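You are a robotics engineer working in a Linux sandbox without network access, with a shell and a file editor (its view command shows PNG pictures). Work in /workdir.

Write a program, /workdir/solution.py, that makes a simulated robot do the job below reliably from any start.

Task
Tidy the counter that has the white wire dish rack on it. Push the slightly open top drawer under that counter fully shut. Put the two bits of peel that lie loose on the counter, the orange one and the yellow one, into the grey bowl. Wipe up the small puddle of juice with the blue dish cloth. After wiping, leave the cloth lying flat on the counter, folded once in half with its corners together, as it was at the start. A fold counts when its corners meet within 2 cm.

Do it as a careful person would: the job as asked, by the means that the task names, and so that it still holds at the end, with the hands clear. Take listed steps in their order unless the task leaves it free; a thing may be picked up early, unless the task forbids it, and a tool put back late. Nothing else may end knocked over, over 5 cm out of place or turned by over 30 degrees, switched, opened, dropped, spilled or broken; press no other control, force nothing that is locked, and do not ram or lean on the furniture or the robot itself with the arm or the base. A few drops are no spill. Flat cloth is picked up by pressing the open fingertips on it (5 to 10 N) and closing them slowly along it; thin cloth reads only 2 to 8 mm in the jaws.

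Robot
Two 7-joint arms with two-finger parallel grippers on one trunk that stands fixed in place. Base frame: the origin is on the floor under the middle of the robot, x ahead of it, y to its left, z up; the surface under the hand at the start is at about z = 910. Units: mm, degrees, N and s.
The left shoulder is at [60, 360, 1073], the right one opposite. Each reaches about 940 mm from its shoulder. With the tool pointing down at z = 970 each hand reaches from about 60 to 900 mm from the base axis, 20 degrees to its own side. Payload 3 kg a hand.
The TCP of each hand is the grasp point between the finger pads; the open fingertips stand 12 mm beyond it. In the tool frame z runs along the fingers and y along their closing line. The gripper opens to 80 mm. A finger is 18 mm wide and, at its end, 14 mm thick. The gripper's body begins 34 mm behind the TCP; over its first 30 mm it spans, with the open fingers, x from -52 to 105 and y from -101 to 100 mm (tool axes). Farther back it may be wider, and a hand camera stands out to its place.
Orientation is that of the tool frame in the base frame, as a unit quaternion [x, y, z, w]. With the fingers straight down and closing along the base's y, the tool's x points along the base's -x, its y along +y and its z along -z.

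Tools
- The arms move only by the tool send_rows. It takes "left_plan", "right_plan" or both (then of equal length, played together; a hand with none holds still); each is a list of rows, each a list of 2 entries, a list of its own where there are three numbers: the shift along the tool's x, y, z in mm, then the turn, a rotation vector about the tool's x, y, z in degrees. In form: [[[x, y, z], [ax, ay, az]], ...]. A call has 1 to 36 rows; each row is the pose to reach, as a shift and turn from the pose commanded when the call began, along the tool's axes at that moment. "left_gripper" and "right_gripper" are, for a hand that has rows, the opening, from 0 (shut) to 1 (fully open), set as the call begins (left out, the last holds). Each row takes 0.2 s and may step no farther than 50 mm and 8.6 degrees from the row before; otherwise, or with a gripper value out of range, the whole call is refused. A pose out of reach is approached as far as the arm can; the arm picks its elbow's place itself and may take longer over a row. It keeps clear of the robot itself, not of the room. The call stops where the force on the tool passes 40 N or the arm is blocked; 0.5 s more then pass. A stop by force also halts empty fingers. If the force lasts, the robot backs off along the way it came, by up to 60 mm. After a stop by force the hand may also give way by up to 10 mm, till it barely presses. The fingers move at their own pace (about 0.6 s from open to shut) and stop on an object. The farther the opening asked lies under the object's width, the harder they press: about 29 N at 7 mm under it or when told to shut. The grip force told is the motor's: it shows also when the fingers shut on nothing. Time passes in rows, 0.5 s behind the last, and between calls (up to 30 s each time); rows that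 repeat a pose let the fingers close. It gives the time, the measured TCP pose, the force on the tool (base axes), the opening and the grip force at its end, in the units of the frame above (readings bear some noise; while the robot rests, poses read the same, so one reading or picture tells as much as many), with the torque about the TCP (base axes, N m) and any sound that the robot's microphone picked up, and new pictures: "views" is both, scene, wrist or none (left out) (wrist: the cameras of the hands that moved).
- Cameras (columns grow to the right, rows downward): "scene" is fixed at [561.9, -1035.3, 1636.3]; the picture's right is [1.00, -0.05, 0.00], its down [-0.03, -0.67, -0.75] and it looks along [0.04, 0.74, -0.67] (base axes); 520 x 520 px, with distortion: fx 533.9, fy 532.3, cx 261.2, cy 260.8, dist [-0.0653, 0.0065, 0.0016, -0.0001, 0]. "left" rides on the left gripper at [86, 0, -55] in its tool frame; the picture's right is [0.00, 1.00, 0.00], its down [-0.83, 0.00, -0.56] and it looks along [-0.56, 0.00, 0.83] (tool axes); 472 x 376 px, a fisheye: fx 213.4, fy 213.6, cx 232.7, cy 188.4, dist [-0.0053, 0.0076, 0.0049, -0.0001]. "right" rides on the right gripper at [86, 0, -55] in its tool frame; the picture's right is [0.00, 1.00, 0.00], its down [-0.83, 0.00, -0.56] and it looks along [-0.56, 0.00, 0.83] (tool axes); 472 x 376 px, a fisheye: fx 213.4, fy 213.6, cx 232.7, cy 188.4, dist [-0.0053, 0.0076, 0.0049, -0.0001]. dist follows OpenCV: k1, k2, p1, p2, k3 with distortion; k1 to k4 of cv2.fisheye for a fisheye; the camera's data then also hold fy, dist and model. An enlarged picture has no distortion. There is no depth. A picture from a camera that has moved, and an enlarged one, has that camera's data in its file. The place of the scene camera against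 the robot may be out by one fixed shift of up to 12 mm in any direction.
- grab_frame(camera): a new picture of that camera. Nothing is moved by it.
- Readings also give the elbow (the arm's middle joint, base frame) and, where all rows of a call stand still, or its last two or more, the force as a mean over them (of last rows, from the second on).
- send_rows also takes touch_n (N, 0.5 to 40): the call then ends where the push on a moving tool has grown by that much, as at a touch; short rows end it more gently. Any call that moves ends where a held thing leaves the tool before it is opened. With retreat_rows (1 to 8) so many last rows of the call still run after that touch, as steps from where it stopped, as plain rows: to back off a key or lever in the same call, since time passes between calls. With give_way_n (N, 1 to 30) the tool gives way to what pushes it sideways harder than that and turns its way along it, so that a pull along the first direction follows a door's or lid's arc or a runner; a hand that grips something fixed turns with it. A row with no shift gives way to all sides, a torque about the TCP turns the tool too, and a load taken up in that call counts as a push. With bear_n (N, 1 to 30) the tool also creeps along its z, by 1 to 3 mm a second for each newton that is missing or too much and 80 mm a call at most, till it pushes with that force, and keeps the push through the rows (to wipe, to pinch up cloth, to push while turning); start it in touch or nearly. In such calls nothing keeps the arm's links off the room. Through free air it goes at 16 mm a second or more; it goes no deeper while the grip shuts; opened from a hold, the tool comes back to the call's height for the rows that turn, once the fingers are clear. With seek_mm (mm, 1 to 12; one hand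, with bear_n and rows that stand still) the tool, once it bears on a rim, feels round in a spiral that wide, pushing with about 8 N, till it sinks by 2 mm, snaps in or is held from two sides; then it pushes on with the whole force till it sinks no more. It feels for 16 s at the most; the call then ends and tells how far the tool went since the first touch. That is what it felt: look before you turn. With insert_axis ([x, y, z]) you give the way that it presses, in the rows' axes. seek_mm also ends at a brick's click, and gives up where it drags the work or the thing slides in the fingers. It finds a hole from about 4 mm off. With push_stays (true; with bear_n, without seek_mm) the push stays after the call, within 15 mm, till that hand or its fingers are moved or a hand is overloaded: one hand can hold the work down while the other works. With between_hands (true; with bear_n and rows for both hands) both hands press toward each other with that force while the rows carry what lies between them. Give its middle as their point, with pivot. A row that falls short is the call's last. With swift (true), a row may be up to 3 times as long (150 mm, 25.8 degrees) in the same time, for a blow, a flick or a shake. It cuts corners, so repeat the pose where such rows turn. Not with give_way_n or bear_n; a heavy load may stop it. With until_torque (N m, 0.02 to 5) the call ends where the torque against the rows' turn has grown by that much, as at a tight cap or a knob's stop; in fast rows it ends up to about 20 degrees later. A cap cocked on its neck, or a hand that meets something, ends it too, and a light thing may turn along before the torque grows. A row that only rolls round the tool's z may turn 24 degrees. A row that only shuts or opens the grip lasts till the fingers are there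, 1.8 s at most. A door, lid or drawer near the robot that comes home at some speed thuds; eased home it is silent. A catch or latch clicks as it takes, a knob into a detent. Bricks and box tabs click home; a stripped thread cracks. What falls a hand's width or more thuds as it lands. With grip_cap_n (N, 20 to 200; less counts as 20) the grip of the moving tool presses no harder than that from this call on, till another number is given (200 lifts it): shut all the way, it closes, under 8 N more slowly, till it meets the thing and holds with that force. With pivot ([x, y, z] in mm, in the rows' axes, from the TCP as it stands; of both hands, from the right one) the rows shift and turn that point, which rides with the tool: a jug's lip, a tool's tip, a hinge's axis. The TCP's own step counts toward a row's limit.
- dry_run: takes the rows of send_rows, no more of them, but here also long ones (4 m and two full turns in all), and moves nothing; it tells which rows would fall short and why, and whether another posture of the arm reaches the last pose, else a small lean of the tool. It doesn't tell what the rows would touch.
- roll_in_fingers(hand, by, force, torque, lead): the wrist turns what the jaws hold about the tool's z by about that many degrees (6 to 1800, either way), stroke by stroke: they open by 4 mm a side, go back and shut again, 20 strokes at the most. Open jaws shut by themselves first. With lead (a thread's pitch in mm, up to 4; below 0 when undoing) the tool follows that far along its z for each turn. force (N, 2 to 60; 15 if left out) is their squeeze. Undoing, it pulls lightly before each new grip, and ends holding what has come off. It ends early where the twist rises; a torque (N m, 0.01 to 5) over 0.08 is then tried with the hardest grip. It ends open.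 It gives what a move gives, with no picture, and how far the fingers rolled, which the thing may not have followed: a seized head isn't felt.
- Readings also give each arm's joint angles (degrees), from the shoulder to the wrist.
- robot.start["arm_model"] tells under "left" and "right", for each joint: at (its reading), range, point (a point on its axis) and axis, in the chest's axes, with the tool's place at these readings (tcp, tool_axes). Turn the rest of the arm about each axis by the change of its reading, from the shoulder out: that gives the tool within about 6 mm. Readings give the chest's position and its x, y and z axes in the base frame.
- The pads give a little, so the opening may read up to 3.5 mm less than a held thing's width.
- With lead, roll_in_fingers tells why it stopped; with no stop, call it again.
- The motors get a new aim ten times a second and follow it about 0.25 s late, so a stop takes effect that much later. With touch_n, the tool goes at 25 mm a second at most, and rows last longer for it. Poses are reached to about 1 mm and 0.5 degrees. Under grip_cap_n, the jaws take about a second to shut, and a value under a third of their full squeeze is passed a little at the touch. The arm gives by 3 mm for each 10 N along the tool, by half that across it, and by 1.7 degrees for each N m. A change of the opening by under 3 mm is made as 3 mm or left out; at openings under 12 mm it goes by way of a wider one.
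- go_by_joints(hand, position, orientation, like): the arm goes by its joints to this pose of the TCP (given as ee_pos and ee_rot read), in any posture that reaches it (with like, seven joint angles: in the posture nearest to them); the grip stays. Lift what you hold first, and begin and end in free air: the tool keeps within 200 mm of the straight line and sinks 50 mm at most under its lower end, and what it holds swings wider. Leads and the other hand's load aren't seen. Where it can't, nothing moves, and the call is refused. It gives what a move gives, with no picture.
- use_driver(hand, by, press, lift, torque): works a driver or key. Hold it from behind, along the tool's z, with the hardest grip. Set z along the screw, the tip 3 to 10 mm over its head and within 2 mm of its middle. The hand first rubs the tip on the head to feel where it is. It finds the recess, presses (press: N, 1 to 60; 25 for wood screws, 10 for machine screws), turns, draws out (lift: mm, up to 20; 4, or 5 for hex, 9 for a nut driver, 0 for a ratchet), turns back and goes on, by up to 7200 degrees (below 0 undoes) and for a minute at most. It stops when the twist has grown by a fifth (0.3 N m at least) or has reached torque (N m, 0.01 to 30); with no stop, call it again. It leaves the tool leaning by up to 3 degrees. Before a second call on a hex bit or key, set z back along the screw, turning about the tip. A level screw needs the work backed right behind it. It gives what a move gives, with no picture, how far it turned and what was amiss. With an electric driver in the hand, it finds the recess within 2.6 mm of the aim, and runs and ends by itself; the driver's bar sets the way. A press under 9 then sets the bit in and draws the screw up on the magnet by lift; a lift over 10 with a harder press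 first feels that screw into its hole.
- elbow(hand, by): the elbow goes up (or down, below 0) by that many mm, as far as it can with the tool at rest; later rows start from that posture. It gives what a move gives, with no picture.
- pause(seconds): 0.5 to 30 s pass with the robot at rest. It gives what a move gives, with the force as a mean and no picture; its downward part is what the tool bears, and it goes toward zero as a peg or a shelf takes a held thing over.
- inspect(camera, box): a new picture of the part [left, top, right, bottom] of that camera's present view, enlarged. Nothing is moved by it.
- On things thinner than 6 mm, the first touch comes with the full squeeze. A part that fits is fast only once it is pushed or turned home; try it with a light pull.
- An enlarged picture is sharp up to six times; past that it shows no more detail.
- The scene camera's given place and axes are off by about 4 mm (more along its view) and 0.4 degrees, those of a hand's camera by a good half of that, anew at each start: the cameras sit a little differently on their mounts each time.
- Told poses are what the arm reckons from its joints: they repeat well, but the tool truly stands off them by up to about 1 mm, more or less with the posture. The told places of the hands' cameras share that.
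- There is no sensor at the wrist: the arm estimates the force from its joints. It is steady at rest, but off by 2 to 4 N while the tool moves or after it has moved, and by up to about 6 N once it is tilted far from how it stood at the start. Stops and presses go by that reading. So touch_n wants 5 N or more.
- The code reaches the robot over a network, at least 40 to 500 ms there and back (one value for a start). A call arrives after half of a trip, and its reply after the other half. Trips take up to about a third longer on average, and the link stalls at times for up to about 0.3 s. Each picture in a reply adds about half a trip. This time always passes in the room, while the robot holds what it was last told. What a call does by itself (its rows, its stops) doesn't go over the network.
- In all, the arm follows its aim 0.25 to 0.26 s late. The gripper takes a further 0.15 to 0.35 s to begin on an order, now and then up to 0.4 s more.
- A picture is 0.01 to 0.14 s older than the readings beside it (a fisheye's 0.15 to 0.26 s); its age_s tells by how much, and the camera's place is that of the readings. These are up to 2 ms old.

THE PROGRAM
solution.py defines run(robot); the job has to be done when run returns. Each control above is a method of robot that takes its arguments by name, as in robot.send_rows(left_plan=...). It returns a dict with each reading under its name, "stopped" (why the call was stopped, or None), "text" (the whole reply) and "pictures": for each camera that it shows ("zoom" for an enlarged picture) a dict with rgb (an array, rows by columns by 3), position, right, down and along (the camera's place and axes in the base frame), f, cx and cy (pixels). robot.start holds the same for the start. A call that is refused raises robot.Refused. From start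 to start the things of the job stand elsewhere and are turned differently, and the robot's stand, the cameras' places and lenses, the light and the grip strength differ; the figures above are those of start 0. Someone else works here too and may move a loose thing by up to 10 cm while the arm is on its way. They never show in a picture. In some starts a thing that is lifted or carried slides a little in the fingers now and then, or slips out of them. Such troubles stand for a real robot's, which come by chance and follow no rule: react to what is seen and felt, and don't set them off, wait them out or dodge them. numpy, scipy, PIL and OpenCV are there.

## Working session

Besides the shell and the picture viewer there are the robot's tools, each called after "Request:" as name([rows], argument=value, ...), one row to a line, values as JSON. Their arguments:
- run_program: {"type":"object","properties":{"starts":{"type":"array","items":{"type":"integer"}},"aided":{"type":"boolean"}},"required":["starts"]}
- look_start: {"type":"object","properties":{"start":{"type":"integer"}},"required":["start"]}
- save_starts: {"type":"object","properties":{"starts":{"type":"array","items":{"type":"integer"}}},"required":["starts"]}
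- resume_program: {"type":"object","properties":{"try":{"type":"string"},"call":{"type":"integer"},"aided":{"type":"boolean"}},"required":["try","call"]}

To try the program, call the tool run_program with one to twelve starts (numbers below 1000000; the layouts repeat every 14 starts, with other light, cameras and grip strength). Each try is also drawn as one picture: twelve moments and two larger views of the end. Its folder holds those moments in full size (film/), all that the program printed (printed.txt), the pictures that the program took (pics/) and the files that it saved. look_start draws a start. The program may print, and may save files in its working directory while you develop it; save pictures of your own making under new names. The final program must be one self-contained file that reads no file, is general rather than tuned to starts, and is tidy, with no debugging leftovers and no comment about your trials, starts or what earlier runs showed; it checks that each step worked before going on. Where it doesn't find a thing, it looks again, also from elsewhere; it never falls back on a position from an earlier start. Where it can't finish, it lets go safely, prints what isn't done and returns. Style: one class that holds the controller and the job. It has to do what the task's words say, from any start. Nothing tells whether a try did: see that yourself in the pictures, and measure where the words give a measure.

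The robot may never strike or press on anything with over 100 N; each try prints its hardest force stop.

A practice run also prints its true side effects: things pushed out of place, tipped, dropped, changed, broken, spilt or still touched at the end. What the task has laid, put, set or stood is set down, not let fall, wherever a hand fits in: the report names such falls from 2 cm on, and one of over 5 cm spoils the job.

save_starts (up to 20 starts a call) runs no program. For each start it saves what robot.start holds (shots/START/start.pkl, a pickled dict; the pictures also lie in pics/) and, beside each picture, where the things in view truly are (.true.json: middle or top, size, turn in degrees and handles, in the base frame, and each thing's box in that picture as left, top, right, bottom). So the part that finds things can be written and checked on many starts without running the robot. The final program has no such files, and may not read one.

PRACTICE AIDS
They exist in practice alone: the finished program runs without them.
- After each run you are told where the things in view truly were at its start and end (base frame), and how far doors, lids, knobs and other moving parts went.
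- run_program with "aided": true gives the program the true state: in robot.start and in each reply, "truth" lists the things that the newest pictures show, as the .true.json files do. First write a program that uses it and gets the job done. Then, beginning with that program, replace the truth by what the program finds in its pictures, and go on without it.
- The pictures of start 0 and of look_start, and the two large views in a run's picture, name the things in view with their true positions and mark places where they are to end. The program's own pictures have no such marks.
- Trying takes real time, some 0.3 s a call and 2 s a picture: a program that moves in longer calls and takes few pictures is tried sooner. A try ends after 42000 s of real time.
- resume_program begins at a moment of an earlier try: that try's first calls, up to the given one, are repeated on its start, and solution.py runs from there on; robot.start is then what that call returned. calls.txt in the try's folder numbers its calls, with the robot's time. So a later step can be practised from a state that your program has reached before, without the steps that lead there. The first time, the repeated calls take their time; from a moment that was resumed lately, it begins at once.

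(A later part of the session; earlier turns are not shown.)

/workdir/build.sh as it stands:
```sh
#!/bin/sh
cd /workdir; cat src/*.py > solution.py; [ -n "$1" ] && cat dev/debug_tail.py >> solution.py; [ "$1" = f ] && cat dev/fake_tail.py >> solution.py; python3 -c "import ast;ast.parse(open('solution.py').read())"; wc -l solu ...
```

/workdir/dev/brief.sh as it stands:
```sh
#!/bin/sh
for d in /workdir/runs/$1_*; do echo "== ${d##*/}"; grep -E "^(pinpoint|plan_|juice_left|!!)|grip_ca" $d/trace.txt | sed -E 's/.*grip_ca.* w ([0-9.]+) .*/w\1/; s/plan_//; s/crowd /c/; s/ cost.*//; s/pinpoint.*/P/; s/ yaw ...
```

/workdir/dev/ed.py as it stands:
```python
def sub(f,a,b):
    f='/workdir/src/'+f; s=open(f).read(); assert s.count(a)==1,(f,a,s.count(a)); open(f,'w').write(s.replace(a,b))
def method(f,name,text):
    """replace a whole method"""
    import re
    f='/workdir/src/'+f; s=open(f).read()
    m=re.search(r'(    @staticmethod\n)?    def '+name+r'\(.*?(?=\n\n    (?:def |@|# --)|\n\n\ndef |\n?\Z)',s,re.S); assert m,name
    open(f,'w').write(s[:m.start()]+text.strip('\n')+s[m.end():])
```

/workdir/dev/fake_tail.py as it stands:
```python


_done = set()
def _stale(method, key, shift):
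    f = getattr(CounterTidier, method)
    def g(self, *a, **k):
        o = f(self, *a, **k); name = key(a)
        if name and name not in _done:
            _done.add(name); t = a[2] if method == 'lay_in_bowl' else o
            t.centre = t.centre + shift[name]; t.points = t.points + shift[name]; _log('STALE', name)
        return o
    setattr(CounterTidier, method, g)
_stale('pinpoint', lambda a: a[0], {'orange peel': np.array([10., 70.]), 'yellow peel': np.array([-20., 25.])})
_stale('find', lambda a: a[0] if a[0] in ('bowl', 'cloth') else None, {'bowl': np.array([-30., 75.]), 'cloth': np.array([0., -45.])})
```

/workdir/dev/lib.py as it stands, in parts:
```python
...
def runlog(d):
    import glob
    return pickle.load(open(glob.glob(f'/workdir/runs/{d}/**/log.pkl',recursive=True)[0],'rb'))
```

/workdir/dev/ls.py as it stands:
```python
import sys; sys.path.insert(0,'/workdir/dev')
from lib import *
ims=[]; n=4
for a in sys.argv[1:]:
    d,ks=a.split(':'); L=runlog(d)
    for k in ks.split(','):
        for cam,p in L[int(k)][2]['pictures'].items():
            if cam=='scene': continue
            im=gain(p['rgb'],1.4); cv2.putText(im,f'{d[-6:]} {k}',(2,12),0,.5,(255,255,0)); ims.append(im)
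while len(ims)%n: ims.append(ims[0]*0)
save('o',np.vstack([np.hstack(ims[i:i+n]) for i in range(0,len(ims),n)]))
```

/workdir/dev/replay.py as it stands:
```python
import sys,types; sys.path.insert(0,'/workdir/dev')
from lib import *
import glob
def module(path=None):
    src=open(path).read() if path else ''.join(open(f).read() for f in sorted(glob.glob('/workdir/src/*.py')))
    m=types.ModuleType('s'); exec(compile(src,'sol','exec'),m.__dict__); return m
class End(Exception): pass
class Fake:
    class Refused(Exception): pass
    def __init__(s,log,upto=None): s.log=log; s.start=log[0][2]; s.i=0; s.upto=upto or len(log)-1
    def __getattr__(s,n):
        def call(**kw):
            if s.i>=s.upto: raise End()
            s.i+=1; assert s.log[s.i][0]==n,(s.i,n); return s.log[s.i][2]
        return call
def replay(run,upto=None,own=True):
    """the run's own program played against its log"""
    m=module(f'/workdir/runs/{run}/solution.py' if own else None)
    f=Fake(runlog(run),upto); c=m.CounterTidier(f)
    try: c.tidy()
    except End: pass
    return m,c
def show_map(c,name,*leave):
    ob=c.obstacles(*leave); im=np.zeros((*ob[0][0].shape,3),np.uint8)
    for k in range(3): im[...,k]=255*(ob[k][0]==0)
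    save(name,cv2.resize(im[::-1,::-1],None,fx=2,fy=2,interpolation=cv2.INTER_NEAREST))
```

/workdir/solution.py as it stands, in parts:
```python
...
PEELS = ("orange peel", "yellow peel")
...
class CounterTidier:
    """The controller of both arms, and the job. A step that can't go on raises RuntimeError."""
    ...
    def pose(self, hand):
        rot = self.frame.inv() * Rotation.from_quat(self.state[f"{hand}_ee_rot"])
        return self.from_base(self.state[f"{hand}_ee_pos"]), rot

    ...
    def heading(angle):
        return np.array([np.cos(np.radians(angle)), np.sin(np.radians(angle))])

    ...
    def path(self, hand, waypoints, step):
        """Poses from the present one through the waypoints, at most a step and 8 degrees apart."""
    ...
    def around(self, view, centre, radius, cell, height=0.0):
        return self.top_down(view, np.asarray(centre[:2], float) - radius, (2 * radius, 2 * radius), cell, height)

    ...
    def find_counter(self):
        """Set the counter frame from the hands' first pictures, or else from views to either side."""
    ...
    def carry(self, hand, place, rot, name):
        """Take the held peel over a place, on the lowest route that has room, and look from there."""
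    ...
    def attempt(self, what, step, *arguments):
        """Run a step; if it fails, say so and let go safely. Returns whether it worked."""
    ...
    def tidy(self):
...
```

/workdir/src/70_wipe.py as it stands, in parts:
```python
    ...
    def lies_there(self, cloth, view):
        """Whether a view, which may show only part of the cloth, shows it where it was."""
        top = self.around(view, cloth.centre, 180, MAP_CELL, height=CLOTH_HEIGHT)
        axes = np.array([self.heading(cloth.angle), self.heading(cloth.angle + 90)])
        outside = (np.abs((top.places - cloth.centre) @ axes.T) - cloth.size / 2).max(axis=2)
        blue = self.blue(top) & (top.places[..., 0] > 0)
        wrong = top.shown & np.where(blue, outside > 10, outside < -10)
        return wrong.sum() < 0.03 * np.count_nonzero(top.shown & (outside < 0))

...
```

View /workdir/runs/014_start180/film.png

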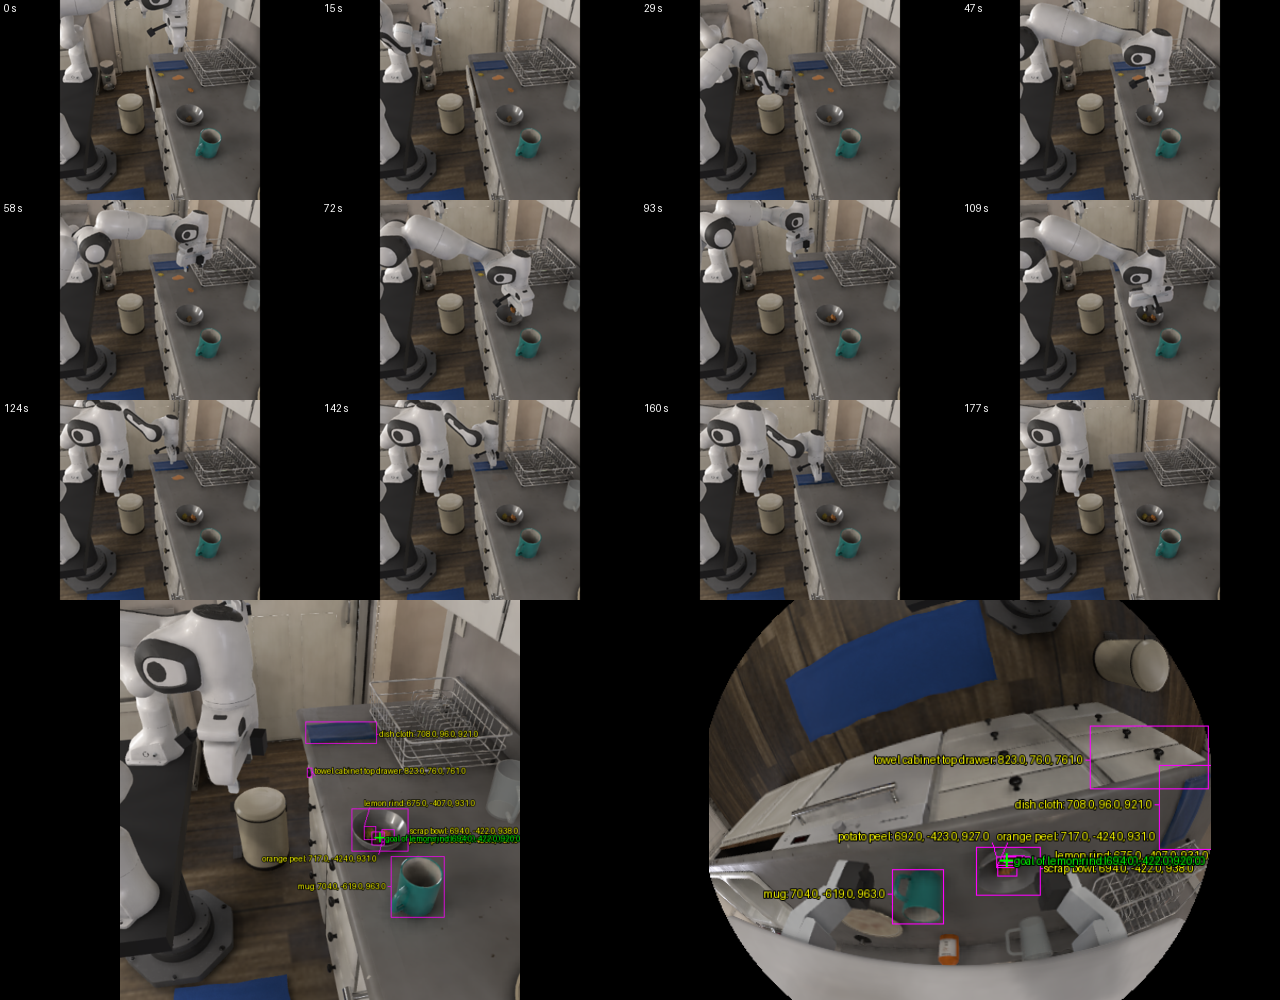

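```bash
cd /workdir && grep -A4 -m2 'plan_wipe' runs/014_start175/trace.txt | cut -c1-200; K=$(grep -B2 'lies_there' runs/014_start175/trace.txt | grep -oP '^  \[\K\d+' | tr '\n' ',' | sed 's/,$//'); echo $K; python3 dev/ls.py 014_start175:$K
```

```text
plan_wipe yaw -2 tilt 15 crowd 0.00 cost 0.10 at [764, 47]
  [39] 119.3 {'right_p': 6, 'views': 'wrist', 'right_g': 0.69} [763.8, 47.4, 964.8] F [-1, 2, 0] w 54.9 0.0 q [30, 50, 4, 61, -13, 57, 39] 
survey {}
lies_there False
  [40] 121.7 {'right_p': 8, 'views': 'wrist', 'right_g': 1.0} [703.0, 11.4, 1076.3] F [0, 1, 0] w 80.0 0.1 q [24, 39, 10, 62, -6, 80, 18] 
--
plan_wipe yaw -2 tilt 15 crowd 0.00 cost 0.10 at [764, 46]
  [41] 123.8 {'right_p': 6, 'views': 'wrist', 'right_g': 0.69} [764.2, 47.0, 964.2] F [0, 2, 0] w 55.5 0.0 q [30, 50, 3, 62, -12, 56, 39] 
survey {}
lies_there False
  [42] 126.8 {'right_p': 11, 'touch_n': 5.5} [764.5, 47.1, 936.0] F [0, 1, 2] w 55.3 0.0 q [30, 52, 3, 63, -13, 53, 39] stopped in row 11 (right hand): the force on the tool changed by as mu
39,41,50,52
```

View /workdir/view/o.png

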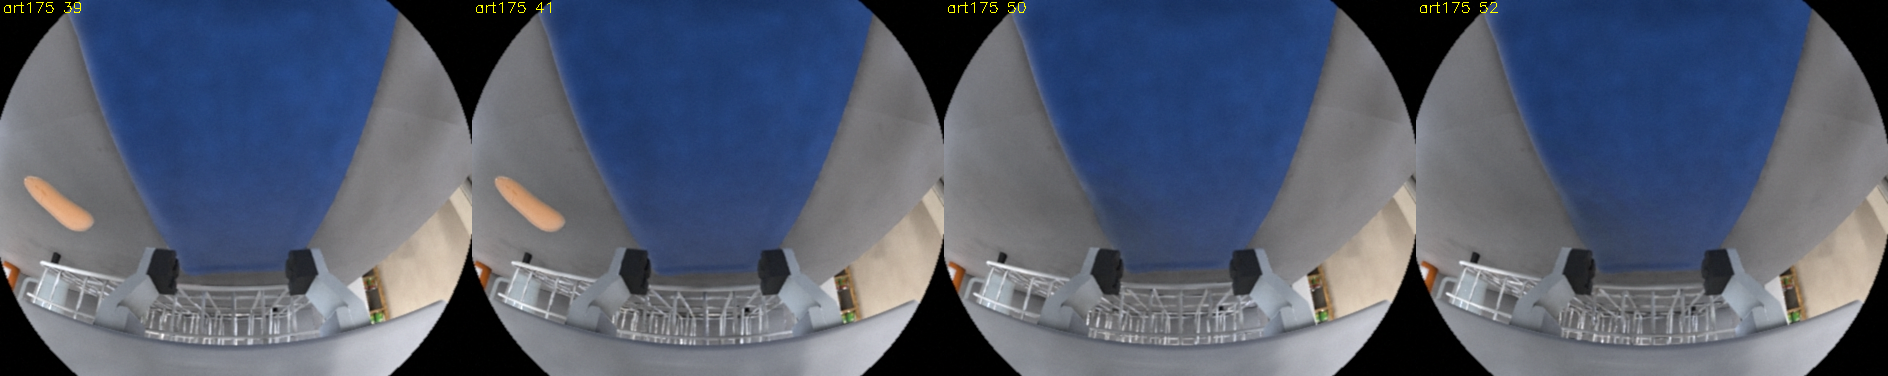

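```bash
cd /workdir && cat > /tmp/lt.py <<'EOF'
import os,sys,re,io,contextlib,warnings; sys.path.insert(0,'/workdir/dev'); warnings.simplefilter('ignore')
from replay import *
from multiprocessing import Pool
def job(run):
    m=module(f'/workdir/runs/{run}/solution.py'); out=[]
    f=m.CounterTidier.lies_there
    def g(self,cloth,view):
        def score(centre,blue_of):
            top=self.around(view,centre,180,3.,height=7.)
            axes=np.array([self.heading(cloth.angle),self.heading(cloth.angle+90)])
            outside=(np.abs((top.places-centre)@axes.T)-cloth.size/2).max(axis=2)
            blue=blue_of(top)&(top.places[...,0]>0); n=np.count_nonzero(top.shown&(outside<0))
            return (top.shown&blue&(outside>10)).sum()/n,(top.shown&~blue&(outside<-10)).sum()/n
        if not out:
            loose=lambda t:t.warm<-0.3
            out.append('now %.3f+%.3f'%score(cloth.centre,self.blue)+'  loose %.3f+%.3f'%score(cloth.centre,loose)+'  shifted v20 %.3f'%sum(score(cloth.centre+[0,20],loose))+' u30 %.3f'%sum(score(cloth.centre+[30,0],loose)))
        return f(self,cloth,view)
    m.CounterTidier.lies_there=g
    with contextlib.redirect_stdout(io.StringIO()):
        try: m.CounterTidier(Fake(runlog(run))).tidy()
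        except End: pass
    return run+' '+' '.join(out)
with Pool(2) as p:
    for o in p.imap(job,sys.argv[1:]): print(o,flush=True)
EOF
time python3 /tmp/lt.py $(cd runs; ls -d 013_* 014_*)
```

```text
013_start140 now 0.000+0.000  loose 0.002+0.000  shifted v20 0.123 u30 0.165
013_start141 now 0.002+0.000  loose 0.005+0.000  shifted v20 0.133 u30 0.181
013_start142 now 0.000+0.000  loose 0.003+0.000  shifted v20 0.126 u30 0.183
013_start143 now 0.001+0.000  loose 0.006+0.000  shifted v20 0.149 u30 0.162
013_start145 now 0.000+0.000  loose 0.003+0.000  shifted v20 0.123 u30 0.166
013_start146 now 0.003+0.000  loose 0.003+0.000  shifted v20 0.129 u30 0.196
013_start148 now 0.003+0.005  loose 0.009+0.003  shifted v20 0.157 u30 0.180
013_start149 
013_start150 now 0.002+0.000  loose 0.004+0.000  shifted v20 0.143 u30 0.171
013_start151 now 0.003+0.000  loose 0.005+0.000  shifted v20 0.147 u30 0.180
014_start149 now 0.000+0.002  loose 0.003+0.000  shifted v20 0.133 u30 0.174
014_start172 now 0.002+0.000  loose 0.005+0.000  shifted v20 0.155 u30 0.156
014_start175 now 0.000+0.046  loose 0.000+0.000  shifted v20 0.107 u30 0.055
014_start180 now 0.001+0.000  loose 0.002+0.000  shifted v20 0.119 u30 0.186
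014_start181 now 0.002+0.000  loose 0.007+0.000  shifted v20 0.150 u30 0.163
014_start191 now 0.000+0.000  loose 0.002+0.000  shifted v20 0.129 u30 0.185
014_start204 now 0.000+0.000  loose 0.005+0.000  shifted v20 0.118 u30 0.170
014_start220 now 0.003+0.001  loose 0.003+0.000  shifted v20 0.135 u30 0.197
real	1m2.082s
user	1m58.656s
sys	0m3.403s
```

```bash
cd /workdir && cat > /tmp/e.py <<'EOF'
import sys; sys.path.insert(0,'/workdir/dev')
from ed import *
sub('70_wipe.py','''        blue = self.blue(top) & (top.places[..., 0] > 0)
        wrong = top.shown & np.where(blue, outside > 10, outside < -10)''','''        bluish = (top.warm < -0.3) & (top.places[..., 0] > 0)
        wrong = top.shown & np.where(bluish, outside > 10, outside < -10)''')
EOF
python3 /tmp/e.py
cat > dev/recover_tail.py <<'EOF'


_C = CounterTidier
_lay, _rub = _C.lay_in_bowl, _C.rub
_flags = set()
def _refuse(self, hand, name, bowl):
    self.carry(hand, bowl.centre, self.pose(hand)[1], name) if 'over' not in _flags else None
    _flags.add('over'); raise RuntimeError('forced for the test')
def _short_rub(self, hand, wipe):
    if 'rub' not in _flags:
        _flags.add('rub'); wipe.points[3] = wipe.points[1]
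    return _rub(self, hand, wipe)
def _tidy(self):
    self.find_counter()
    _C.lay_in_bowl = _refuse
    print('first', self.attempt('forced failure', self.put_in_bowl, PEELS[0]), 'holding', self.holding)
    _C.lay_in_bowl, _C.rub = _lay, _short_rub
    self.things.pop(PEELS[0], None); self.things.pop('bowl', None)
    print([self.attempt(n, self.put_in_bowl, n) for n in PEELS], self.attempt('wipe', self.wipe_up), self.attempt('clear', self.withdraw))
_C.tidy = _tidy
EOF
./build.sh d && cat dev/recover_tail.py >> solution.py && python3 -c "import ast;ast.parse(open('/workdir/solution.py').read())"
```

```text
1121 solution.py
```

Request:
run_program(starts=[172,175])

```text
start 172: the program ran to its end; ended at 216 s after 76 calls; force stops 0; side effects: none; picture: runs/015_start172/film.png
truly, at the start (base frame, mm): towel cabinet top drawer middle [763.0, 76.0, 761.0], slid to 60.0 (shut 0.0, open 400.0); orange peel middle [732.0, -257.0, 922.0], turned -112.0 degrees; scrap bowl top [868.0, -322.0, 920.0], turned -7.0 degrees; lemon rind middle [722.0, -197.0, 922.0], turned -20.0 degrees; dish cloth middle [710.0, 101.0, 921.0], its own corners [[599.0, 156.0, 918.0], [599.0, 152.0, 925.0], [819.0, 150.0, 924.0], [819.0, 154.0, 918.0]], 52% lying open; sink counter top [895.0, -215.0, 915.0], turned -90.0 degrees; scrap bowl middle [868.0, -322.0, 938.0], turned -7.0 degrees; potato peel middle [868.0, -322.0, 927.0], turned -7.0 degrees
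truly, at the end (base frame, mm): towel cabinet top drawer middle [763.0, 76.0, 761.0], slid to 60.0 (shut 0.0, open 400.0); orange peel middle [896.0, -307.0, 929.0], turned -60.0 degrees; scrap bowl top [868.0, -322.0, 920.0], turned -7.0 degrees; lemon rind middle [862.0, -343.0, 931.0], turned -8.0 degrees; dish cloth middle [711.0, 95.0, 921.0], its own corners [[601.0, 152.0, 918.0], [601.0, 148.0, 925.0], [821.0, 141.0, 924.0], [821.0, 146.0, 918.0]], 52% lying open; sink counter top [895.0, -215.0, 915.0], turned -90.0 degrees; mug middle [704.0, -619.0, 963.0], turned -150.0 degrees
truly, parts that move: towel cabinet top drawer slides from 0 (shut) to 400 (open) mm: 60 at the start, 60 to 60 on the way, 60 at the end; cutlery cabinet top drawer slides from 0 (shut) to 400 (open) mm: 0 at the start, 0 to 0 on the way, 0 at the end; cutlery cabinet second drawer slides from 0 (shut) to 400 (open) mm: 0 at the start, 0 to 0 on the way, 0 at the end; hand soap pump slides from 0 (shut) to 16 (open) mm: -0 at the start, -0 to -0 on the way, -0 at the end; towel cabinet second drawer slides from 0 (shut) to 400 (open) mm: 0 at the start, 0 to 0 on the way, 0 at the end
Not done: forced failure (the right hand fell short of its aim).
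first False holding None
[True, True] True True

start 175: the program ran to its end; ended at 172 s after 60 calls; force stops 0; side effects: none; picture: runs/015_start175/film.png
truly, at the start (base frame, mm): towel cabinet top drawer middle [813.0, 26.0, 761.0], slid to 60.0 (shut 0.0, open 400.0); orange peel middle [773.0, -384.0, 922.0], turned 153.0 degrees; scrap bowl top [701.0, -510.0, 920.0], turned 23.0 degrees; lemon rind middle [794.0, -216.0, 922.0], turned -111.0 degrees; dish cloth middle [760.0, 51.0, 921.0], its own corners [[649.0, 106.0, 918.0], [649.0, 102.0, 925.0], [869.0, 100.0, 924.0], [869.0, 104.0, 918.0]], 52% lying open; sink counter top [945.0, -265.0, 915.0], turned -90.0 degrees
truly, at the end (base frame, mm): towel cabinet top drawer middle [813.0, 26.0, 761.0], slid to 60.0 (shut 0.0, open 400.0); orange peel middle [702.0, -493.0, 932.0], turned 139.0 degrees; scrap bowl top [701.0, -510.0, 920.0], turned 23.0 degrees; lemon rind middle [717.0, -526.0, 931.0], turned -136.0 degrees; dish cloth middle [764.0, 49.0, 921.0], its own corners [[653.0, 104.0, 918.0], [654.0, 100.0, 925.0], [873.0, 96.0, 924.0], [873.0, 101.0, 918.0]], 52% lying open; sink counter top [945.0, -265.0, 915.0], turned -90.0 degrees; scrap bowl middle [701.0, -510.0, 938.0], turned 23.0 degrees; potato peel middle [700.0, -512.0, 927.0], turned 22.0 degrees
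truly, parts that move: towel cabinet top drawer slides from 0 (shut) to 400 (open) mm: 60 at the start, 60 to 60 on the way, 60 at the end; cutlery cabinet top drawer slides from 0 (shut) to 400 (open) mm: 0 at the start, 0 to 0 on the way, 0 at the end; cutlery cabinet second drawer slides from 0 (shut) to 400 (open) mm: 0 at the start, 0 to 0 on the way, 0 at the end; dishwasher program dial turns from 0 (shut) to 240 (open) degrees: 0 at the start, 0 to 0 on the way, 0 at the end; hand soap pump slides from 0 (shut) to 16 (open) mm: -0 at the start, -0 to -0 on the way, -0 at the end; towel cabinet second drawer slides from 0 (shut) to 400 (open) mm: 0 at the start, 0 to 0 on the way, 0 at the end
Not done: forced failure (forced for the test).
first False holding None
[True, True] True True
```

```bash
cd /workdir && dev/brief.sh 015 | sed -E 's/(!! lay_in[^;]*;)+/!!;/g' | cut -c1-400; grep -h lies_there runs/015_*/trace.txt | sort | uniq -c; ./build.sh && cp solution.py /tmp/final_candidate.py && grep -nE 'open\(|pickle|truth|trace|start ?[0-9]|trial|debug|sleep' solution.py; grep -n 'print(' solution.py; grep -nE '^\s*#' solution.py; grep -cE '^class ' solution.py; awk 'length>120' solution.py | wc -l; python3 -c "import solution; print(solution.run)"; sed -n '255,264p' solution.py
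```

```text
== 015_start172
P;grasp -31/0 c0.07;w41.6;P;grasp -26/0 c0.20;w41.1;release 33/15 c0.03;P;grasp 54/0;w41.1;release 63/15;wipe -1/0;inf;wipe -1/0;0.003;
== 015_start175
P;grasp 54/-15;w41.4;P;grasp 57/-15;w41.2;release 67/0;P;grasp -21/0 c0.03;w40.7;release -43/0;wipe -2/15;inf;wipe -2/15;0.001;
      4 lies_there True
1075 solution.py
1053:            print(f"Not done: {what} ({error}).")
1071:            print("The counter is tidy.")
22:# The gripper; its parts are boxes (x, y and z ranges) in the tool frame.
33:# Sizes of the room and its things; areas are in square mm.
45:# The map of the counter's top: its corner, its size and the side of a cell.
48:# Heights of the TCP. At LOOK_H, up to LOOK_U, the hand clears both the things and the cupboards.
55:# How far apart the views of a search along the counter are.
58:# Where the hand stands in front of the counter to look at the drawers and to turn level.
64:# How hard the fingertips press on the cloth, in N.
67:# The most crowding (see CounterTidier.crowding) that a pose of the hand may have.
87:    # ------------------------------------------------------------------ frames and reach
175:    # ------------------------------------------------------------------ moving
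265:    # ------------------------------------------------------------------ pictures
378:    # ------------------------------------------------------------------ finding the counter
447:    # ------------------------------------------------------------------ finding the things
625:    # ------------------------------------------------------------------ keeping clear
681:    # ------------------------------------------------------------------ the drawer
794:    # ------------------------------------------------------------------ the peels
946:    # ------------------------------------------------------------------ the juice
1046:    # ------------------------------------------------------------------ the job
1
0
<function run at 0x7faf41399d00>
            yaw = (15 if hand == "left" else -15) - self.frame.as_euler("xyz", degrees=True)[2]
            point = np.append(self.shoulder(hand)[:2] + 350 * self.heading(yaw), 260.0)
            if self.way_up(hand):
                self.move(hand, *self.way_up(hand))
            self.move(hand, (point, self.upright(yaw)), step=48, opening=FULL_OPENING)
            self.parked.add(hand)

    def make_way_for(self, hand):
        self.park("left" if hand == "right" else "right")
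```

Request:
run_program(starts=[5001,5002,5003,5004,5005,5006,5007,5008,5009,5010])

```text
start 5001: the program ran to its end; ended at 206 s after 58 calls; force stops 0; side effects: none; picture: runs/016_start5001/film.png
truly, at the start (base frame, mm): towel cabinet top drawer middle [763.0, 26.0, 761.0], slid to 60.0 (shut 0.0, open 400.0); orange peel middle [765.0, -215.0, 922.0], turned -97.0 degrees; scrap bowl top [678.0, -458.0, 920.0], turned -14.0 degrees; lemon rind middle [666.0, -194.0, 922.0], turned 52.0 degrees; dish cloth middle [710.0, 51.0, 921.0], its own corners [[599.0, 106.0, 918.0], [599.0, 102.0, 925.0], [819.0, 100.0, 924.0], [819.0, 104.0, 918.0]], 52% lying open; sink counter top [895.0, -265.0, 915.0], turned -90.0 degrees; scrap bowl middle [678.0, -458.0, 938.0], turned -14.0 degrees; potato peel middle [678.0, -458.0, 927.0], turned -14.0 degrees
truly, at the end (base frame, mm): towel cabinet top drawer middle [823.0, 26.0, 761.0], slid to 0.0 (shut 0.0, open 400.0); orange peel middle [694.0, -447.0, 933.0], turned -88.0 degrees; scrap bowl top [678.0, -458.0, 920.0], turned -14.0 degrees; lemon rind middle [676.0, -477.0, 932.0], turned -4.0 degrees; dish cloth middle [712.0, 45.0, 921.0], its own corners [[602.0, 103.0, 918.0], [603.0, 99.0, 925.0], [822.0, 89.0, 924.0], [822.0, 93.0, 918.0]], 52% lying open; sink counter top [895.0, -265.0, 915.0], turned -90.0 degrees; scrap bowl middle [678.0, -458.0, 938.0], turned -14.0 degrees; potato peel middle [677.0, -458.0, 927.0], turned -14.0 degrees; mug middle [704.0, -669.0, 963.0], turned -150.0 degrees
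truly, parts that move: towel cabinet top drawer slides from 0 (shut) to 400 (open) mm: 60 at the start, 0 to 60 on the way, 0 at the end; towel cabinet second drawer slides from 0 (shut) to 400 (open) mm: 0 at the start, 0 to 0 on the way, 0 at the end; towel cabinet third drawer slides from 0 (shut) to 400 (open) mm: 0 at the start, 0 to 0 on the way, 0 at the end; cutlery cabinet top drawer slides from 0 (shut) to 400 (open) mm: 0 at the start, 0 to 0 on the way, 0 at the end; cutlery cabinet second drawer slides from 0 (shut) to 400 (open) mm: 0 at the start, 0 to 0 on the way, 0 at the end; dishwasher power button slides from 0 (shut) to 2 (open) mm: -0 at the start, -0 to -0 on the way, -0 at the end
The counter is tidy.

start 5002: the program ran to its end; ended at 199 s after 58 calls; force stops 0; side effects: none; picture: runs/016_start5002/film.png
truly, at the start (base frame, mm): towel cabinet top drawer middle [763.0, 76.0, 761.0], slid to 60.0 (shut 0.0, open 400.0); orange peel middle [732.0, -257.0, 922.0], turned -112.0 degrees; scrap bowl top [868.0, -322.0, 920.0], turned -7.0 degrees; lemon rind middle [722.0, -197.0, 922.0], turned -20.0 degrees; dish cloth middle [710.0, 101.0, 921.0], its own corners [[599.0, 156.0, 918.0], [599.0, 152.0, 925.0], [819.0, 150.0, 924.0], [819.0, 154.0, 918.0]], 52% lying open; sink counter top [895.0, -215.0, 915.0], turned -90.0 degrees
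truly, at the end (base frame, mm): towel cabinet top drawer middle [823.0, 76.0, 761.0], slid to 0.0 (shut 0.0, open 400.0); orange peel middle [892.0, -321.0, 932.0], turned -110.0 degrees; scrap bowl top [868.0, -322.0, 920.0], turned -7.0 degrees; lemon rind middle [860.0, -349.0, 926.0], turned -18.0 degrees; dish cloth middle [711.0, 95.0, 921.0], its own corners [[601.0, 152.0, 918.0], [601.0, 148.0, 925.0], [821.0, 140.0, 924.0], [820.0, 144.0, 918.0]], 51% lying open; sink counter top [895.0, -215.0, 915.0], turned -90.0 degrees; mug middle [704.0, -620.0, 963.0], turned -150.0 degrees
truly, parts that move: towel cabinet top drawer slides from 0 (shut) to 400 (open) mm: 60 at the start, -0 to 60 on the way, 0 at the end; towel cabinet second drawer slides from 0 (shut) to 400 (open) mm: 0 at the start, 0 to 0 on the way, 0 at the end; towel cabinet third drawer slides from 0 (shut) to 400 (open) mm: 0 at the start, 0 to 0 on the way, 0 at the end; cutlery cabinet top drawer slides from 0 (shut) to 400 (open) mm: 0 at the start, 0 to 0 on the way, 0 at the end; cutlery cabinet second drawer slides from 0 (shut) to 400 (open) mm: 0 at the start, 0 to 0 on the way, 0 at the end; hand soap pump slides from 0 (shut) to 16 (open) mm: -0 at the start, -0 to -0 on the way, -0 at the end
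The counter is tidy.

start 5003: the program ran to its end; ended at 204 s after 59 calls; force stops 0; side effects: none; picture: runs/016_start5003/film.png
truly, at the start (base frame, mm): towel cabinet top drawer middle [763.0, 76.0, 761.0], slid to 60.0 (shut 0.0, open 400.0); orange peel middle [622.0, -67.0, 922.0], turned 173.0 degrees; scrap bowl top [739.0, -323.0, 920.0], turned 12.0 degrees; lemon rind middle [686.0, -168.0, 922.0], turned 71.0 degrees; dish cloth middle [710.0, 101.0, 921.0], its own corners [[599.0, 156.0, 918.0], [599.0, 152.0, 925.0], [819.0, 150.0, 924.0], [819.0, 154.0, 918.0]], 52% lying open; sink counter top [895.0, -215.0, 915.0], turned -90.0 degrees; scrap bowl middle [739.0, -323.0, 938.0], turned 12.0 degrees; potato peel middle [739.0, -323.0, 927.0], turned 12.0 degrees
truly, at the end (base frame, mm): towel cabinet top drawer middle [823.0, 76.0, 761.0], slid to 0.0 (shut 0.0, open 400.0); orange peel middle [750.0, -304.0, 932.0], turned 142.0 degrees; scrap bowl top [740.0, -323.0, 920.0], turned 12.0 degrees; lemon rind middle [756.0, -338.0, 932.0], turned 42.0 degrees; dish cloth middle [709.0, 96.0, 921.0], its own corners [[599.0, 152.0, 918.0], [600.0, 148.0, 925.0], [819.0, 142.0, 924.0], [819.0, 146.0, 918.0]], 53% lying open; sink counter top [895.0, -215.0, 915.0], turned -90.0 degrees; mug middle [704.0, -620.0, 963.0], turned -150.0 degrees; scrap bowl middle [740.0, -323.0, 938.0], turned 12.0 degrees; potato peel middle [739.0, -325.0, 927.0], turned 11.0 degrees
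truly, parts that move: towel cabinet top drawer slides from 0 (shut) to 400 (open) mm: 60 at the start, -0 to 60 on the way, 0 at the end; towel cabinet second drawer slides from 0 (shut) to 400 (open) mm: 0 at the start, 0 to 0 on the way, 0 at the end; towel cabinet third drawer slides from 0 (shut) to 400 (open) mm: 0 at the start, 0 to 0 on the way, 0 at the end; cutlery cabinet top drawer slides from 0 (shut) to 400 (open) mm: 0 at the start, 0 to 0 on the way, 0 at the end; cutlery cabinet second drawer slides from 0 (shut) to 400 (open) mm: 0 at the start, 0 to 0 on the way, 0 at the end
The counter is tidy.

start 5004: the program ran to its end; ended at 204 s after 60 calls; force stops 1, the hardest at 40 N; side effects: none; picture: runs/016_start5004/film.png
truly, at the start (base frame, mm): towel cabinet top drawer middle [629.0, -451.0, 761.0], slid to 60.0 (shut 0.0, open 400.0); orange peel middle [419.0, -494.0, 922.0], turned -93.0 degrees; scrap bowl top [216.0, -820.0, 920.0], turned 132.0 degrees; lemon rind middle [276.0, -725.0, 922.0], turned 79.0 degrees; dish cloth middle [609.0, -395.0, 921.0], its own corners [[569.0, -278.0, 918.0], [567.0, -281.0, 925.0], [721.0, -438.0, 924.0], [724.0, -435.0, 918.0]], 52% lying open; sink counter top [516.0, -750.0, 915.0], turned -135.0 degrees; scrap bowl middle [216.0, -820.0, 938.0], turned 132.0 degrees; potato peel middle [216.0, -820.0, 927.0], turned 132.0 degrees
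truly, at the end (base frame, mm): towel cabinet top drawer middle [671.0, -493.0, 761.0], slid to 0.0 (shut 0.0, open 400.0); orange peel middle [235.0, -814.0, 927.0], turned 119.0 degrees; scrap bowl top [216.0, -820.0, 920.0], turned 132.0 degrees; lemon rind middle [212.0, -837.0, 935.0], turned 91.0 degrees; dish cloth middle [604.0, -399.0, 921.0], its own corners [[568.0, -280.0, 918.0], [565.0, -283.0, 925.0], [713.0, -446.0, 924.0], [717.0, -442.0, 918.0]], 52% lying open; sink counter top [516.0, -750.0, 915.0], turned -135.0 degrees
truly, parts that move: towel cabinet top drawer slides from 0 (shut) to 400 (open) mm: 60 at the start, -0 to 60 on the way, 0 at the end; towel cabinet second drawer slides from 0 (shut) to 400 (open) mm: 0 at the start, 0 to 0 on the way, 0 at the end; towel cabinet third drawer slides from 0 (shut) to 400 (open) mm: 0 at the start, 0 to 0 on the way, 0 at the end; cutlery cabinet top drawer slides from 0 (shut) to 400 (open) mm: 0 at the start, 0 to 0 on the way, 0 at the end; hand soap pump slides from 0 (shut) to 16 (open) mm: -0 at the start, -0 to -0 on the way, -0 at the end; dishwasher power button slides from 0 (shut) to 2 (open) mm: -0 at the start, -0 to -0 on the way, -0 at the end; cutlery cabinet second drawer slides from 0 (shut) to 400 (open) mm: 0 at the start, 0 to 0 on the way, 0 at the end; dishwasher program dial turns from 0 (shut) to 240 (open) degrees: 0 at the start, 0 to 0 on the way, 0 at the end
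The counter is tidy.

start 5005: the program ran to its end; ended at 199 s after 58 calls; force stops 0; side effects: none; picture: runs/016_start5005/film.png
truly, at the start (base frame, mm): towel cabinet top drawer middle [813.0, 26.0, 761.0], slid to 60.0 (shut 0.0, open 400.0); orange peel middle [773.0, -384.0, 922.0], turned 153.0 degrees; scrap bowl top [701.0, -510.0, 920.0], turned 23.0 degrees; lemon rind middle [794.0, -216.0, 922.0], turned -111.0 degrees; dish cloth middle [760.0, 51.0, 921.0], its own corners [[649.0, 106.0, 918.0], [649.0, 102.0, 925.0], [869.0, 100.0, 924.0], [869.0, 104.0, 918.0]], 52% lying open; sink counter top [945.0, -265.0, 915.0], turned -90.0 degrees; scrap bowl middle [701.0, -510.0, 938.0], turned 23.0 degrees; potato peel middle [701.0, -510.0, 927.0], turned 23.0 degrees
truly, at the end (base frame, mm): towel cabinet top drawer middle [873.0, 26.0, 761.0], slid to 0.0 (shut 0.0, open 400.0); orange peel middle [718.0, -516.0, 931.0], turned 58.0 degrees; scrap bowl top [701.0, -510.0, 920.0], turned 23.0 degrees; lemon rind middle [700.0, -486.0, 931.0], turned -159.0 degrees; dish cloth middle [760.0, 44.0, 921.0], its own corners [[650.0, 101.0, 918.0], [650.0, 97.0, 925.0], [870.0, 90.0, 924.0], [870.0, 95.0, 918.0]], 50% lying open; sink counter top [945.0, -265.0, 915.0], turned -90.0 degrees; scrap bowl middle [701.0, -510.0, 938.0], turned 23.0 degrees; potato peel middle [697.0, -507.0, 927.0], turned 30.0 degrees
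truly, parts that move: towel cabinet top drawer slides from 0 (shut) to 400 (open) mm: 60 at the start, -0 to 60 on the way, 0 at the end; towel cabinet second drawer slides from 0 (shut) to 400 (open) mm: 0 at the start, 0 to 0 on the way, 0 at the end; towel cabinet third drawer slides from 0 (shut) to 400 (open) mm: 0 at the start, 0 to 0 on the way, 0 at the end; cutlery cabinet top drawer slides from 0 (shut) to 400 (open) mm: 0 at the start, 0 to 0 on the way, 0 at the end; dishwasher power button slides from 0 (shut) to 2 (open) mm: -0 at the start, -0 to -0 on the way, -0 at the end; cutlery cabinet second drawer slides from 0 (shut) to 400 (open) mm: 0 at the start, 0 to 0 on the way, 0 at the end; dishwasher program dial turns from 0 (shut) to 240 (open) degrees: 0 at the start, 0 to 0 on the way, 0 at the end
The counter is tidy.

start 5006: the program ran to its end; ended at 181 s after 58 calls; force stops 0; side effects: none; picture: runs/016_start5006/film.png
truly, at the start (base frame, mm): towel cabinet top drawer middle [763.0, 76.0, 761.0], slid to 60.0 (shut 0.0, open 400.0); orange peel middle [642.0, -2.0, 922.0], turned 154.0 degrees; scrap bowl top [675.0, -344.0, 920.0], turned -111.0 degrees; lemon rind middle [871.0, -318.0, 922.0], turned -58.0 degrees; dish cloth middle [710.0, 101.0, 921.0], its own corners [[599.0, 156.0, 918.0], [599.0, 152.0, 925.0], [819.0, 150.0, 924.0], [819.0, 154.0, 918.0]], 52% lying open; sink counter top [895.0, -215.0, 915.0], turned -90.0 degrees; scrap bowl middle [675.0, -344.0, 938.0], turned -111.0 degrees; potato peel middle [675.0, -344.0, 927.0], turned -111.0 degrees
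truly, at the end (base frame, mm): towel cabinet top drawer middle [823.0, 76.0, 761.0], slid to -0.0 (shut 0.0, open 400.0); orange peel middle [694.0, -335.0, 931.0], turned 127.0 degrees; scrap bowl top [675.0, -344.0, 920.0], turned -111.0 degrees; lemon rind middle [681.0, -366.0, 932.0], turned 18.0 degrees; dish cloth middle [708.0, 96.0, 921.0], its own corners [[597.0, 152.0, 918.0], [598.0, 148.0, 925.0], [817.0, 143.0, 924.0], [817.0, 147.0, 918.0]], 53% lying open; sink counter top [895.0, -215.0, 915.0], turned -90.0 degrees; scrap bowl middle [675.0, -344.0, 938.0], turned -111.0 degrees; potato peel middle [672.0, -345.0, 927.0], turned -111.0 degrees; mug middle [704.0, -620.0, 963.0], turned -150.0 degrees
truly, parts that move: towel cabinet top drawer slides from 0 (shut) to 400 (open) mm: 60 at the start, -0 to 60 on the way, -0 at the end; towel cabinet second drawer slides from 0 (shut) to 400 (open) mm: 0 at the start, 0 to 0 on the way, 0 at the end; towel cabinet third drawer slides from 0 (shut) to 400 (open) mm: 0 at the start, 0 to 0 on the way, 0 at the end; cutlery cabinet top drawer slides from 0 (shut) to 400 (open) mm: 0 at the start, 0 to 0 on the way, 0 at the end; cutlery cabinet second drawer slides from 0 (shut) to 400 (open) mm: 0 at the start, 0 to 0 on the way, 0 at the end; hand soap pump slides from 0 (shut) to 16 (open) mm: -0 at the start, -0 to -0 on the way, -0 at the end
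The counter is tidy.

start 5007: the program ran to its end; ended at 189 s after 59 calls; force stops 0; side effects: none; picture: runs/016_start5007/film.png
truly, at the start (base frame, mm): towel cabinet top drawer middle [763.0, 76.0, 761.0], slid to 60.0 (shut 0.0, open 400.0); orange peel middle [674.0, -345.0, 922.0], turned 102.0 degrees; scrap bowl top [808.0, -472.0, 920.0], turned 91.0 degrees; lemon rind middle [646.0, -56.0, 922.0], turned -79.0 degrees; dish cloth middle [710.0, 101.0, 921.0], its own corners [[599.0, 156.0, 918.0], [599.0, 152.0, 925.0], [819.0, 150.0, 924.0], [819.0, 154.0, 918.0]], 52% lying open; sink counter top [895.0, -215.0, 915.0], turned -90.0 degrees
truly, at the end (base frame, mm): towel cabinet top drawer middle [823.0, 76.0, 761.0], slid to -0.0 (shut 0.0, open 400.0); orange peel middle [828.0, -466.0, 930.0], turned 101.0 degrees; scrap bowl top [808.0, -472.0, 920.0], turned 91.0 degrees; lemon rind middle [807.0, -498.0, 932.0], turned -167.0 degrees; dish cloth middle [709.0, 96.0, 921.0], its own corners [[599.0, 153.0, 918.0], [600.0, 149.0, 925.0], [819.0, 141.0, 924.0], [819.0, 145.0, 918.0]], 53% lying open; sink counter top [895.0, -215.0, 915.0], turned -90.0 degrees; mug middle [704.0, -620.0, 963.0], turned -150.0 degrees
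truly, parts that move: towel cabinet top drawer slides from 0 (shut) to 400 (open) mm: 60 at the start, -0 to 60 on the way, -0 at the end; towel cabinet second drawer slides from 0 (shut) to 400 (open) mm: 0 at the start, 0 to 0 on the way, 0 at the end; towel cabinet third drawer slides from 0 (shut) to 400 (open) mm: 0 at the start, 0 to 0 on the way, 0 at the end; cutlery cabinet top drawer slides from 0 (shut) to 400 (open) mm: 0 at the start, 0 to 0 on the way, 0 at the end; cutlery cabinet second drawer slides from 0 (shut) to 400 (open) mm: 0 at the start, 0 to 0 on the way, 0 at the end; dishwasher power button slides from 0 (shut) to 2 (open) mm: -0 at the start, -0 to -0 on the way, -0 at the end; dishwasher program dial turns from 0 (shut) to 240 (open) degrees: 0 at the start, 0 to 0 on the way, 0 at the end
The counter is tidy.

start 5008: the program ran to its end; ended at 191 s after 59 calls; force stops 0; side effects: none; picture: runs/016_start5008/film.png
truly, at the start (base frame, mm): towel cabinet top drawer middle [763.0, 76.0, 761.0], slid to 60.0 (shut 0.0, open 400.0); orange peel middle [637.0, -226.0, 922.0], turned 119.0 degrees; scrap bowl top [820.0, -410.0, 920.0], turned -108.0 degrees; lemon rind middle [767.0, -289.0, 922.0], turned 113.0 degrees; dish cloth middle [710.0, 101.0, 921.0], its own corners [[599.0, 156.0, 918.0], [599.0, 152.0, 925.0], [819.0, 150.0, 924.0], [819.0, 154.0, 918.0]], 52% lying open; sink counter top [895.0, -215.0, 915.0], turned -90.0 degrees; scrap bowl middle [820.0, -410.0, 938.0], turned -108.0 degrees; potato peel middle [820.0, -410.0, 927.0], turned -108.0 degrees; mug middle [704.0, -619.0, 963.0], turned -150.0 degrees
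truly, at the end (base frame, mm): towel cabinet top drawer middle [823.0, 76.0, 761.0], slid to 0.0 (shut 0.0, open 400.0); orange peel middle [842.0, -391.0, 927.0], turned 123.0 degrees; scrap bowl top [820.0, -410.0, 920.0], turned -108.0 degrees; lemon rind middle [831.0, -425.0, 932.0], turned 93.0 degrees; dish cloth middle [709.0, 96.0, 921.0], its own corners [[598.0, 153.0, 918.0], [599.0, 149.0, 925.0], [818.0, 143.0, 924.0], [818.0, 148.0, 918.0]], 53% lying open; sink counter top [895.0, -215.0, 915.0], turned -90.0 degrees; mug middle [704.0, -619.0, 963.0], turned -150.0 degrees
truly, parts that move: towel cabinet top drawer slides from 0 (shut) to 400 (open) mm: 60 at the start, -0 to 60 on the way, 0 at the end; towel cabinet second drawer slides from 0 (shut) to 400 (open) mm: 0 at the start, 0 to 0 on the way, 0 at the end; towel cabinet third drawer slides from 0 (shut) to 400 (open) mm: 0 at the start, 0 to 0 on the way, 0 at the end; cutlery cabinet top drawer slides from 0 (shut) to 400 (open) mm: 0 at the start, 0 to 0 on the way, 0 at the end; cutlery cabinet second drawer slides from 0 (shut) to 400 (open) mm: 0 at the start, 0 to 0 on the way, 0 at the end; dishwasher power button slides from 0 (shut) to 2 (open) mm: -0 at the start, -0 to -0 on the way, -0 at the end
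The counter is tidy.

start 5009: the program ran to its end; ended at 248 s after 67 calls; force stops 0; side effects: none; picture: runs/016_start5009/film.png
truly, at the start (base frame, mm): towel cabinet top drawer middle [763.0, 176.0, 761.0], slid to 60.0 (shut 0.0, open 400.0); orange peel middle [827.0, -140.0, 922.0], turned -67.0 degrees; scrap bowl top [731.0, -341.0, 920.0], turned -87.0 degrees; lemon rind middle [641.0, 64.0, 922.0], turned -168.0 degrees; dish cloth middle [710.0, 201.0, 921.0], its own corners [[599.0, 256.0, 918.0], [599.0, 252.0, 925.0], [819.0, 250.0, 924.0], [819.0, 254.0, 918.0]], 52% lying open; sink counter top [895.0, -115.0, 915.0], turned -90.0 degrees; scrap bowl middle [731.0, -341.0, 938.0], turned -87.0 degrees; potato peel middle [731.0, -341.0, 927.0], turned -87.0 degrees
truly, at the end (base frame, mm): towel cabinet top drawer middle [823.0, 176.0, 761.0], slid to -0.0 (shut 0.0, open 400.0); orange peel middle [753.0, -329.0, 929.0], turned -36.0 degrees; scrap bowl top [731.0, -341.0, 920.0], turned -87.0 degrees; lemon rind middle [743.0, -361.0, 932.0], turned 74.0 degrees; dish cloth middle [708.0, 196.0, 921.0], its own corners [[598.0, 253.0, 918.0], [598.0, 249.0, 925.0], [818.0, 242.0, 924.0], [818.0, 247.0, 918.0]], 53% lying open; sink counter top [895.0, -115.0, 915.0], turned -90.0 degrees; mug middle [704.0, -520.0, 963.0], turned -150.0 degrees; scrap bowl middle [731.0, -341.0, 938.0], turned -87.0 degrees; potato peel middle [729.0, -342.0, 927.0], turned -86.0 degrees
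truly, parts that move: towel cabinet top drawer slides from 0 (shut) to 400 (open) mm: 60 at the start, -0 to 60 on the way, -0 at the end; towel cabinet second drawer slides from 0 (shut) to 400 (open) mm: 0 at the start, 0 to 0 on the way, 0 at the end; towel cabinet third drawer slides from 0 (shut) to 400 (open) mm: 0 at the start, 0 to 0 on the way, 0 at the end; cutlery cabinet top drawer slides from 0 (shut) to 400 (open) mm: 0 at the start, 0 to 0 on the way, 0 at the end; cutlery cabinet second drawer slides from 0 (shut) to 400 (open) mm: 0 at the start, 0 to 0 on the way, 0 at the end; dishwasher power button slides from 0 (shut) to 2 (open) mm: -0 at the start, -0 to -0 on the way, -0 at the end; dishwasher program dial turns from 0 (shut) to 240 (open) degrees: 0 at the start, 0 to 0 on the way, 0 at the end
The counter is tidy.

start 5010: the program ran to its end; ended at 185 s after 58 calls; force stops 0; side effects: none; picture: runs/016_start5010/film.png
truly, at the start (base frame, mm): towel cabinet top drawer middle [763.0, 76.0, 761.0], slid to 60.0 (shut 0.0, open 400.0); orange peel middle [769.0, -195.0, 922.0], turned -61.0 degrees; scrap bowl top [694.0, -422.0, 920.0], turned -125.0 degrees; lemon rind middle [629.0, -4.0, 922.0], turned 156.0 degrees; dish cloth middle [710.0, 101.0, 921.0], its own corners [[599.0, 156.0, 918.0], [599.0, 152.0, 925.0], [819.0, 150.0, 924.0], [819.0, 154.0, 918.0]], 52% lying open; sink counter top [895.0, -215.0, 915.0], turned -90.0 degrees; scrap bowl middle [694.0, -422.0, 938.0], turned -125.0 degrees; potato peel middle [694.0, -422.0, 927.0], turned -125.0 degrees; mug middle [704.0, -620.0, 963.0], turned -150.0 degrees
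truly, at the end (base frame, mm): towel cabinet top drawer middle [823.0, 76.0, 761.0], slid to -0.0 (shut 0.0, open 400.0); orange peel middle [717.0, -418.0, 930.0], turned -76.0 degrees; scrap bowl top [694.0, -422.0, 920.0], turned -125.0 degrees; lemon rind middle [693.0, -447.0, 932.0], turned -175.0 degrees; dish cloth middle [709.0, 96.0, 921.0], its own corners [[599.0, 154.0, 918.0], [600.0, 150.0, 925.0], [819.0, 142.0, 924.0], [819.0, 146.0, 918.0]], 53% lying open; sink counter top [895.0, -215.0, 915.0], turned -90.0 degrees; scrap bowl middle [694.0, -422.0, 938.0], turned -125.0 degrees; potato peel middle [691.0, -423.0, 927.0], turned -123.0 degrees; mug middle [704.0, -620.0, 963.0], turned -150.0 degrees
truly, parts that move: towel cabinet top drawer slides from 0 (shut) to 400 (open) mm: 60 at the start, -0 to 60 on the way, -0 at the end; towel cabinet second drawer slides from 0 (shut) to 400 (open) mm: 0 at the start, 0 to 0 on the way, 0 at the end; towel cabinet third drawer slides from 0 (shut) to 400 (open) mm: 0 at the start, 0 to 0 on the way, 0 at the end; hand soap pump slides from 0 (shut) to 16 (open) mm: -0 at the start, -0 to -0 on the way, -0 at the end; cutlery cabinet second drawer slides from 0 (shut) to 400 (open) mm: 0 at the start, 0 to 0 on the way, 0 at the end
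The counter is tidy.
```

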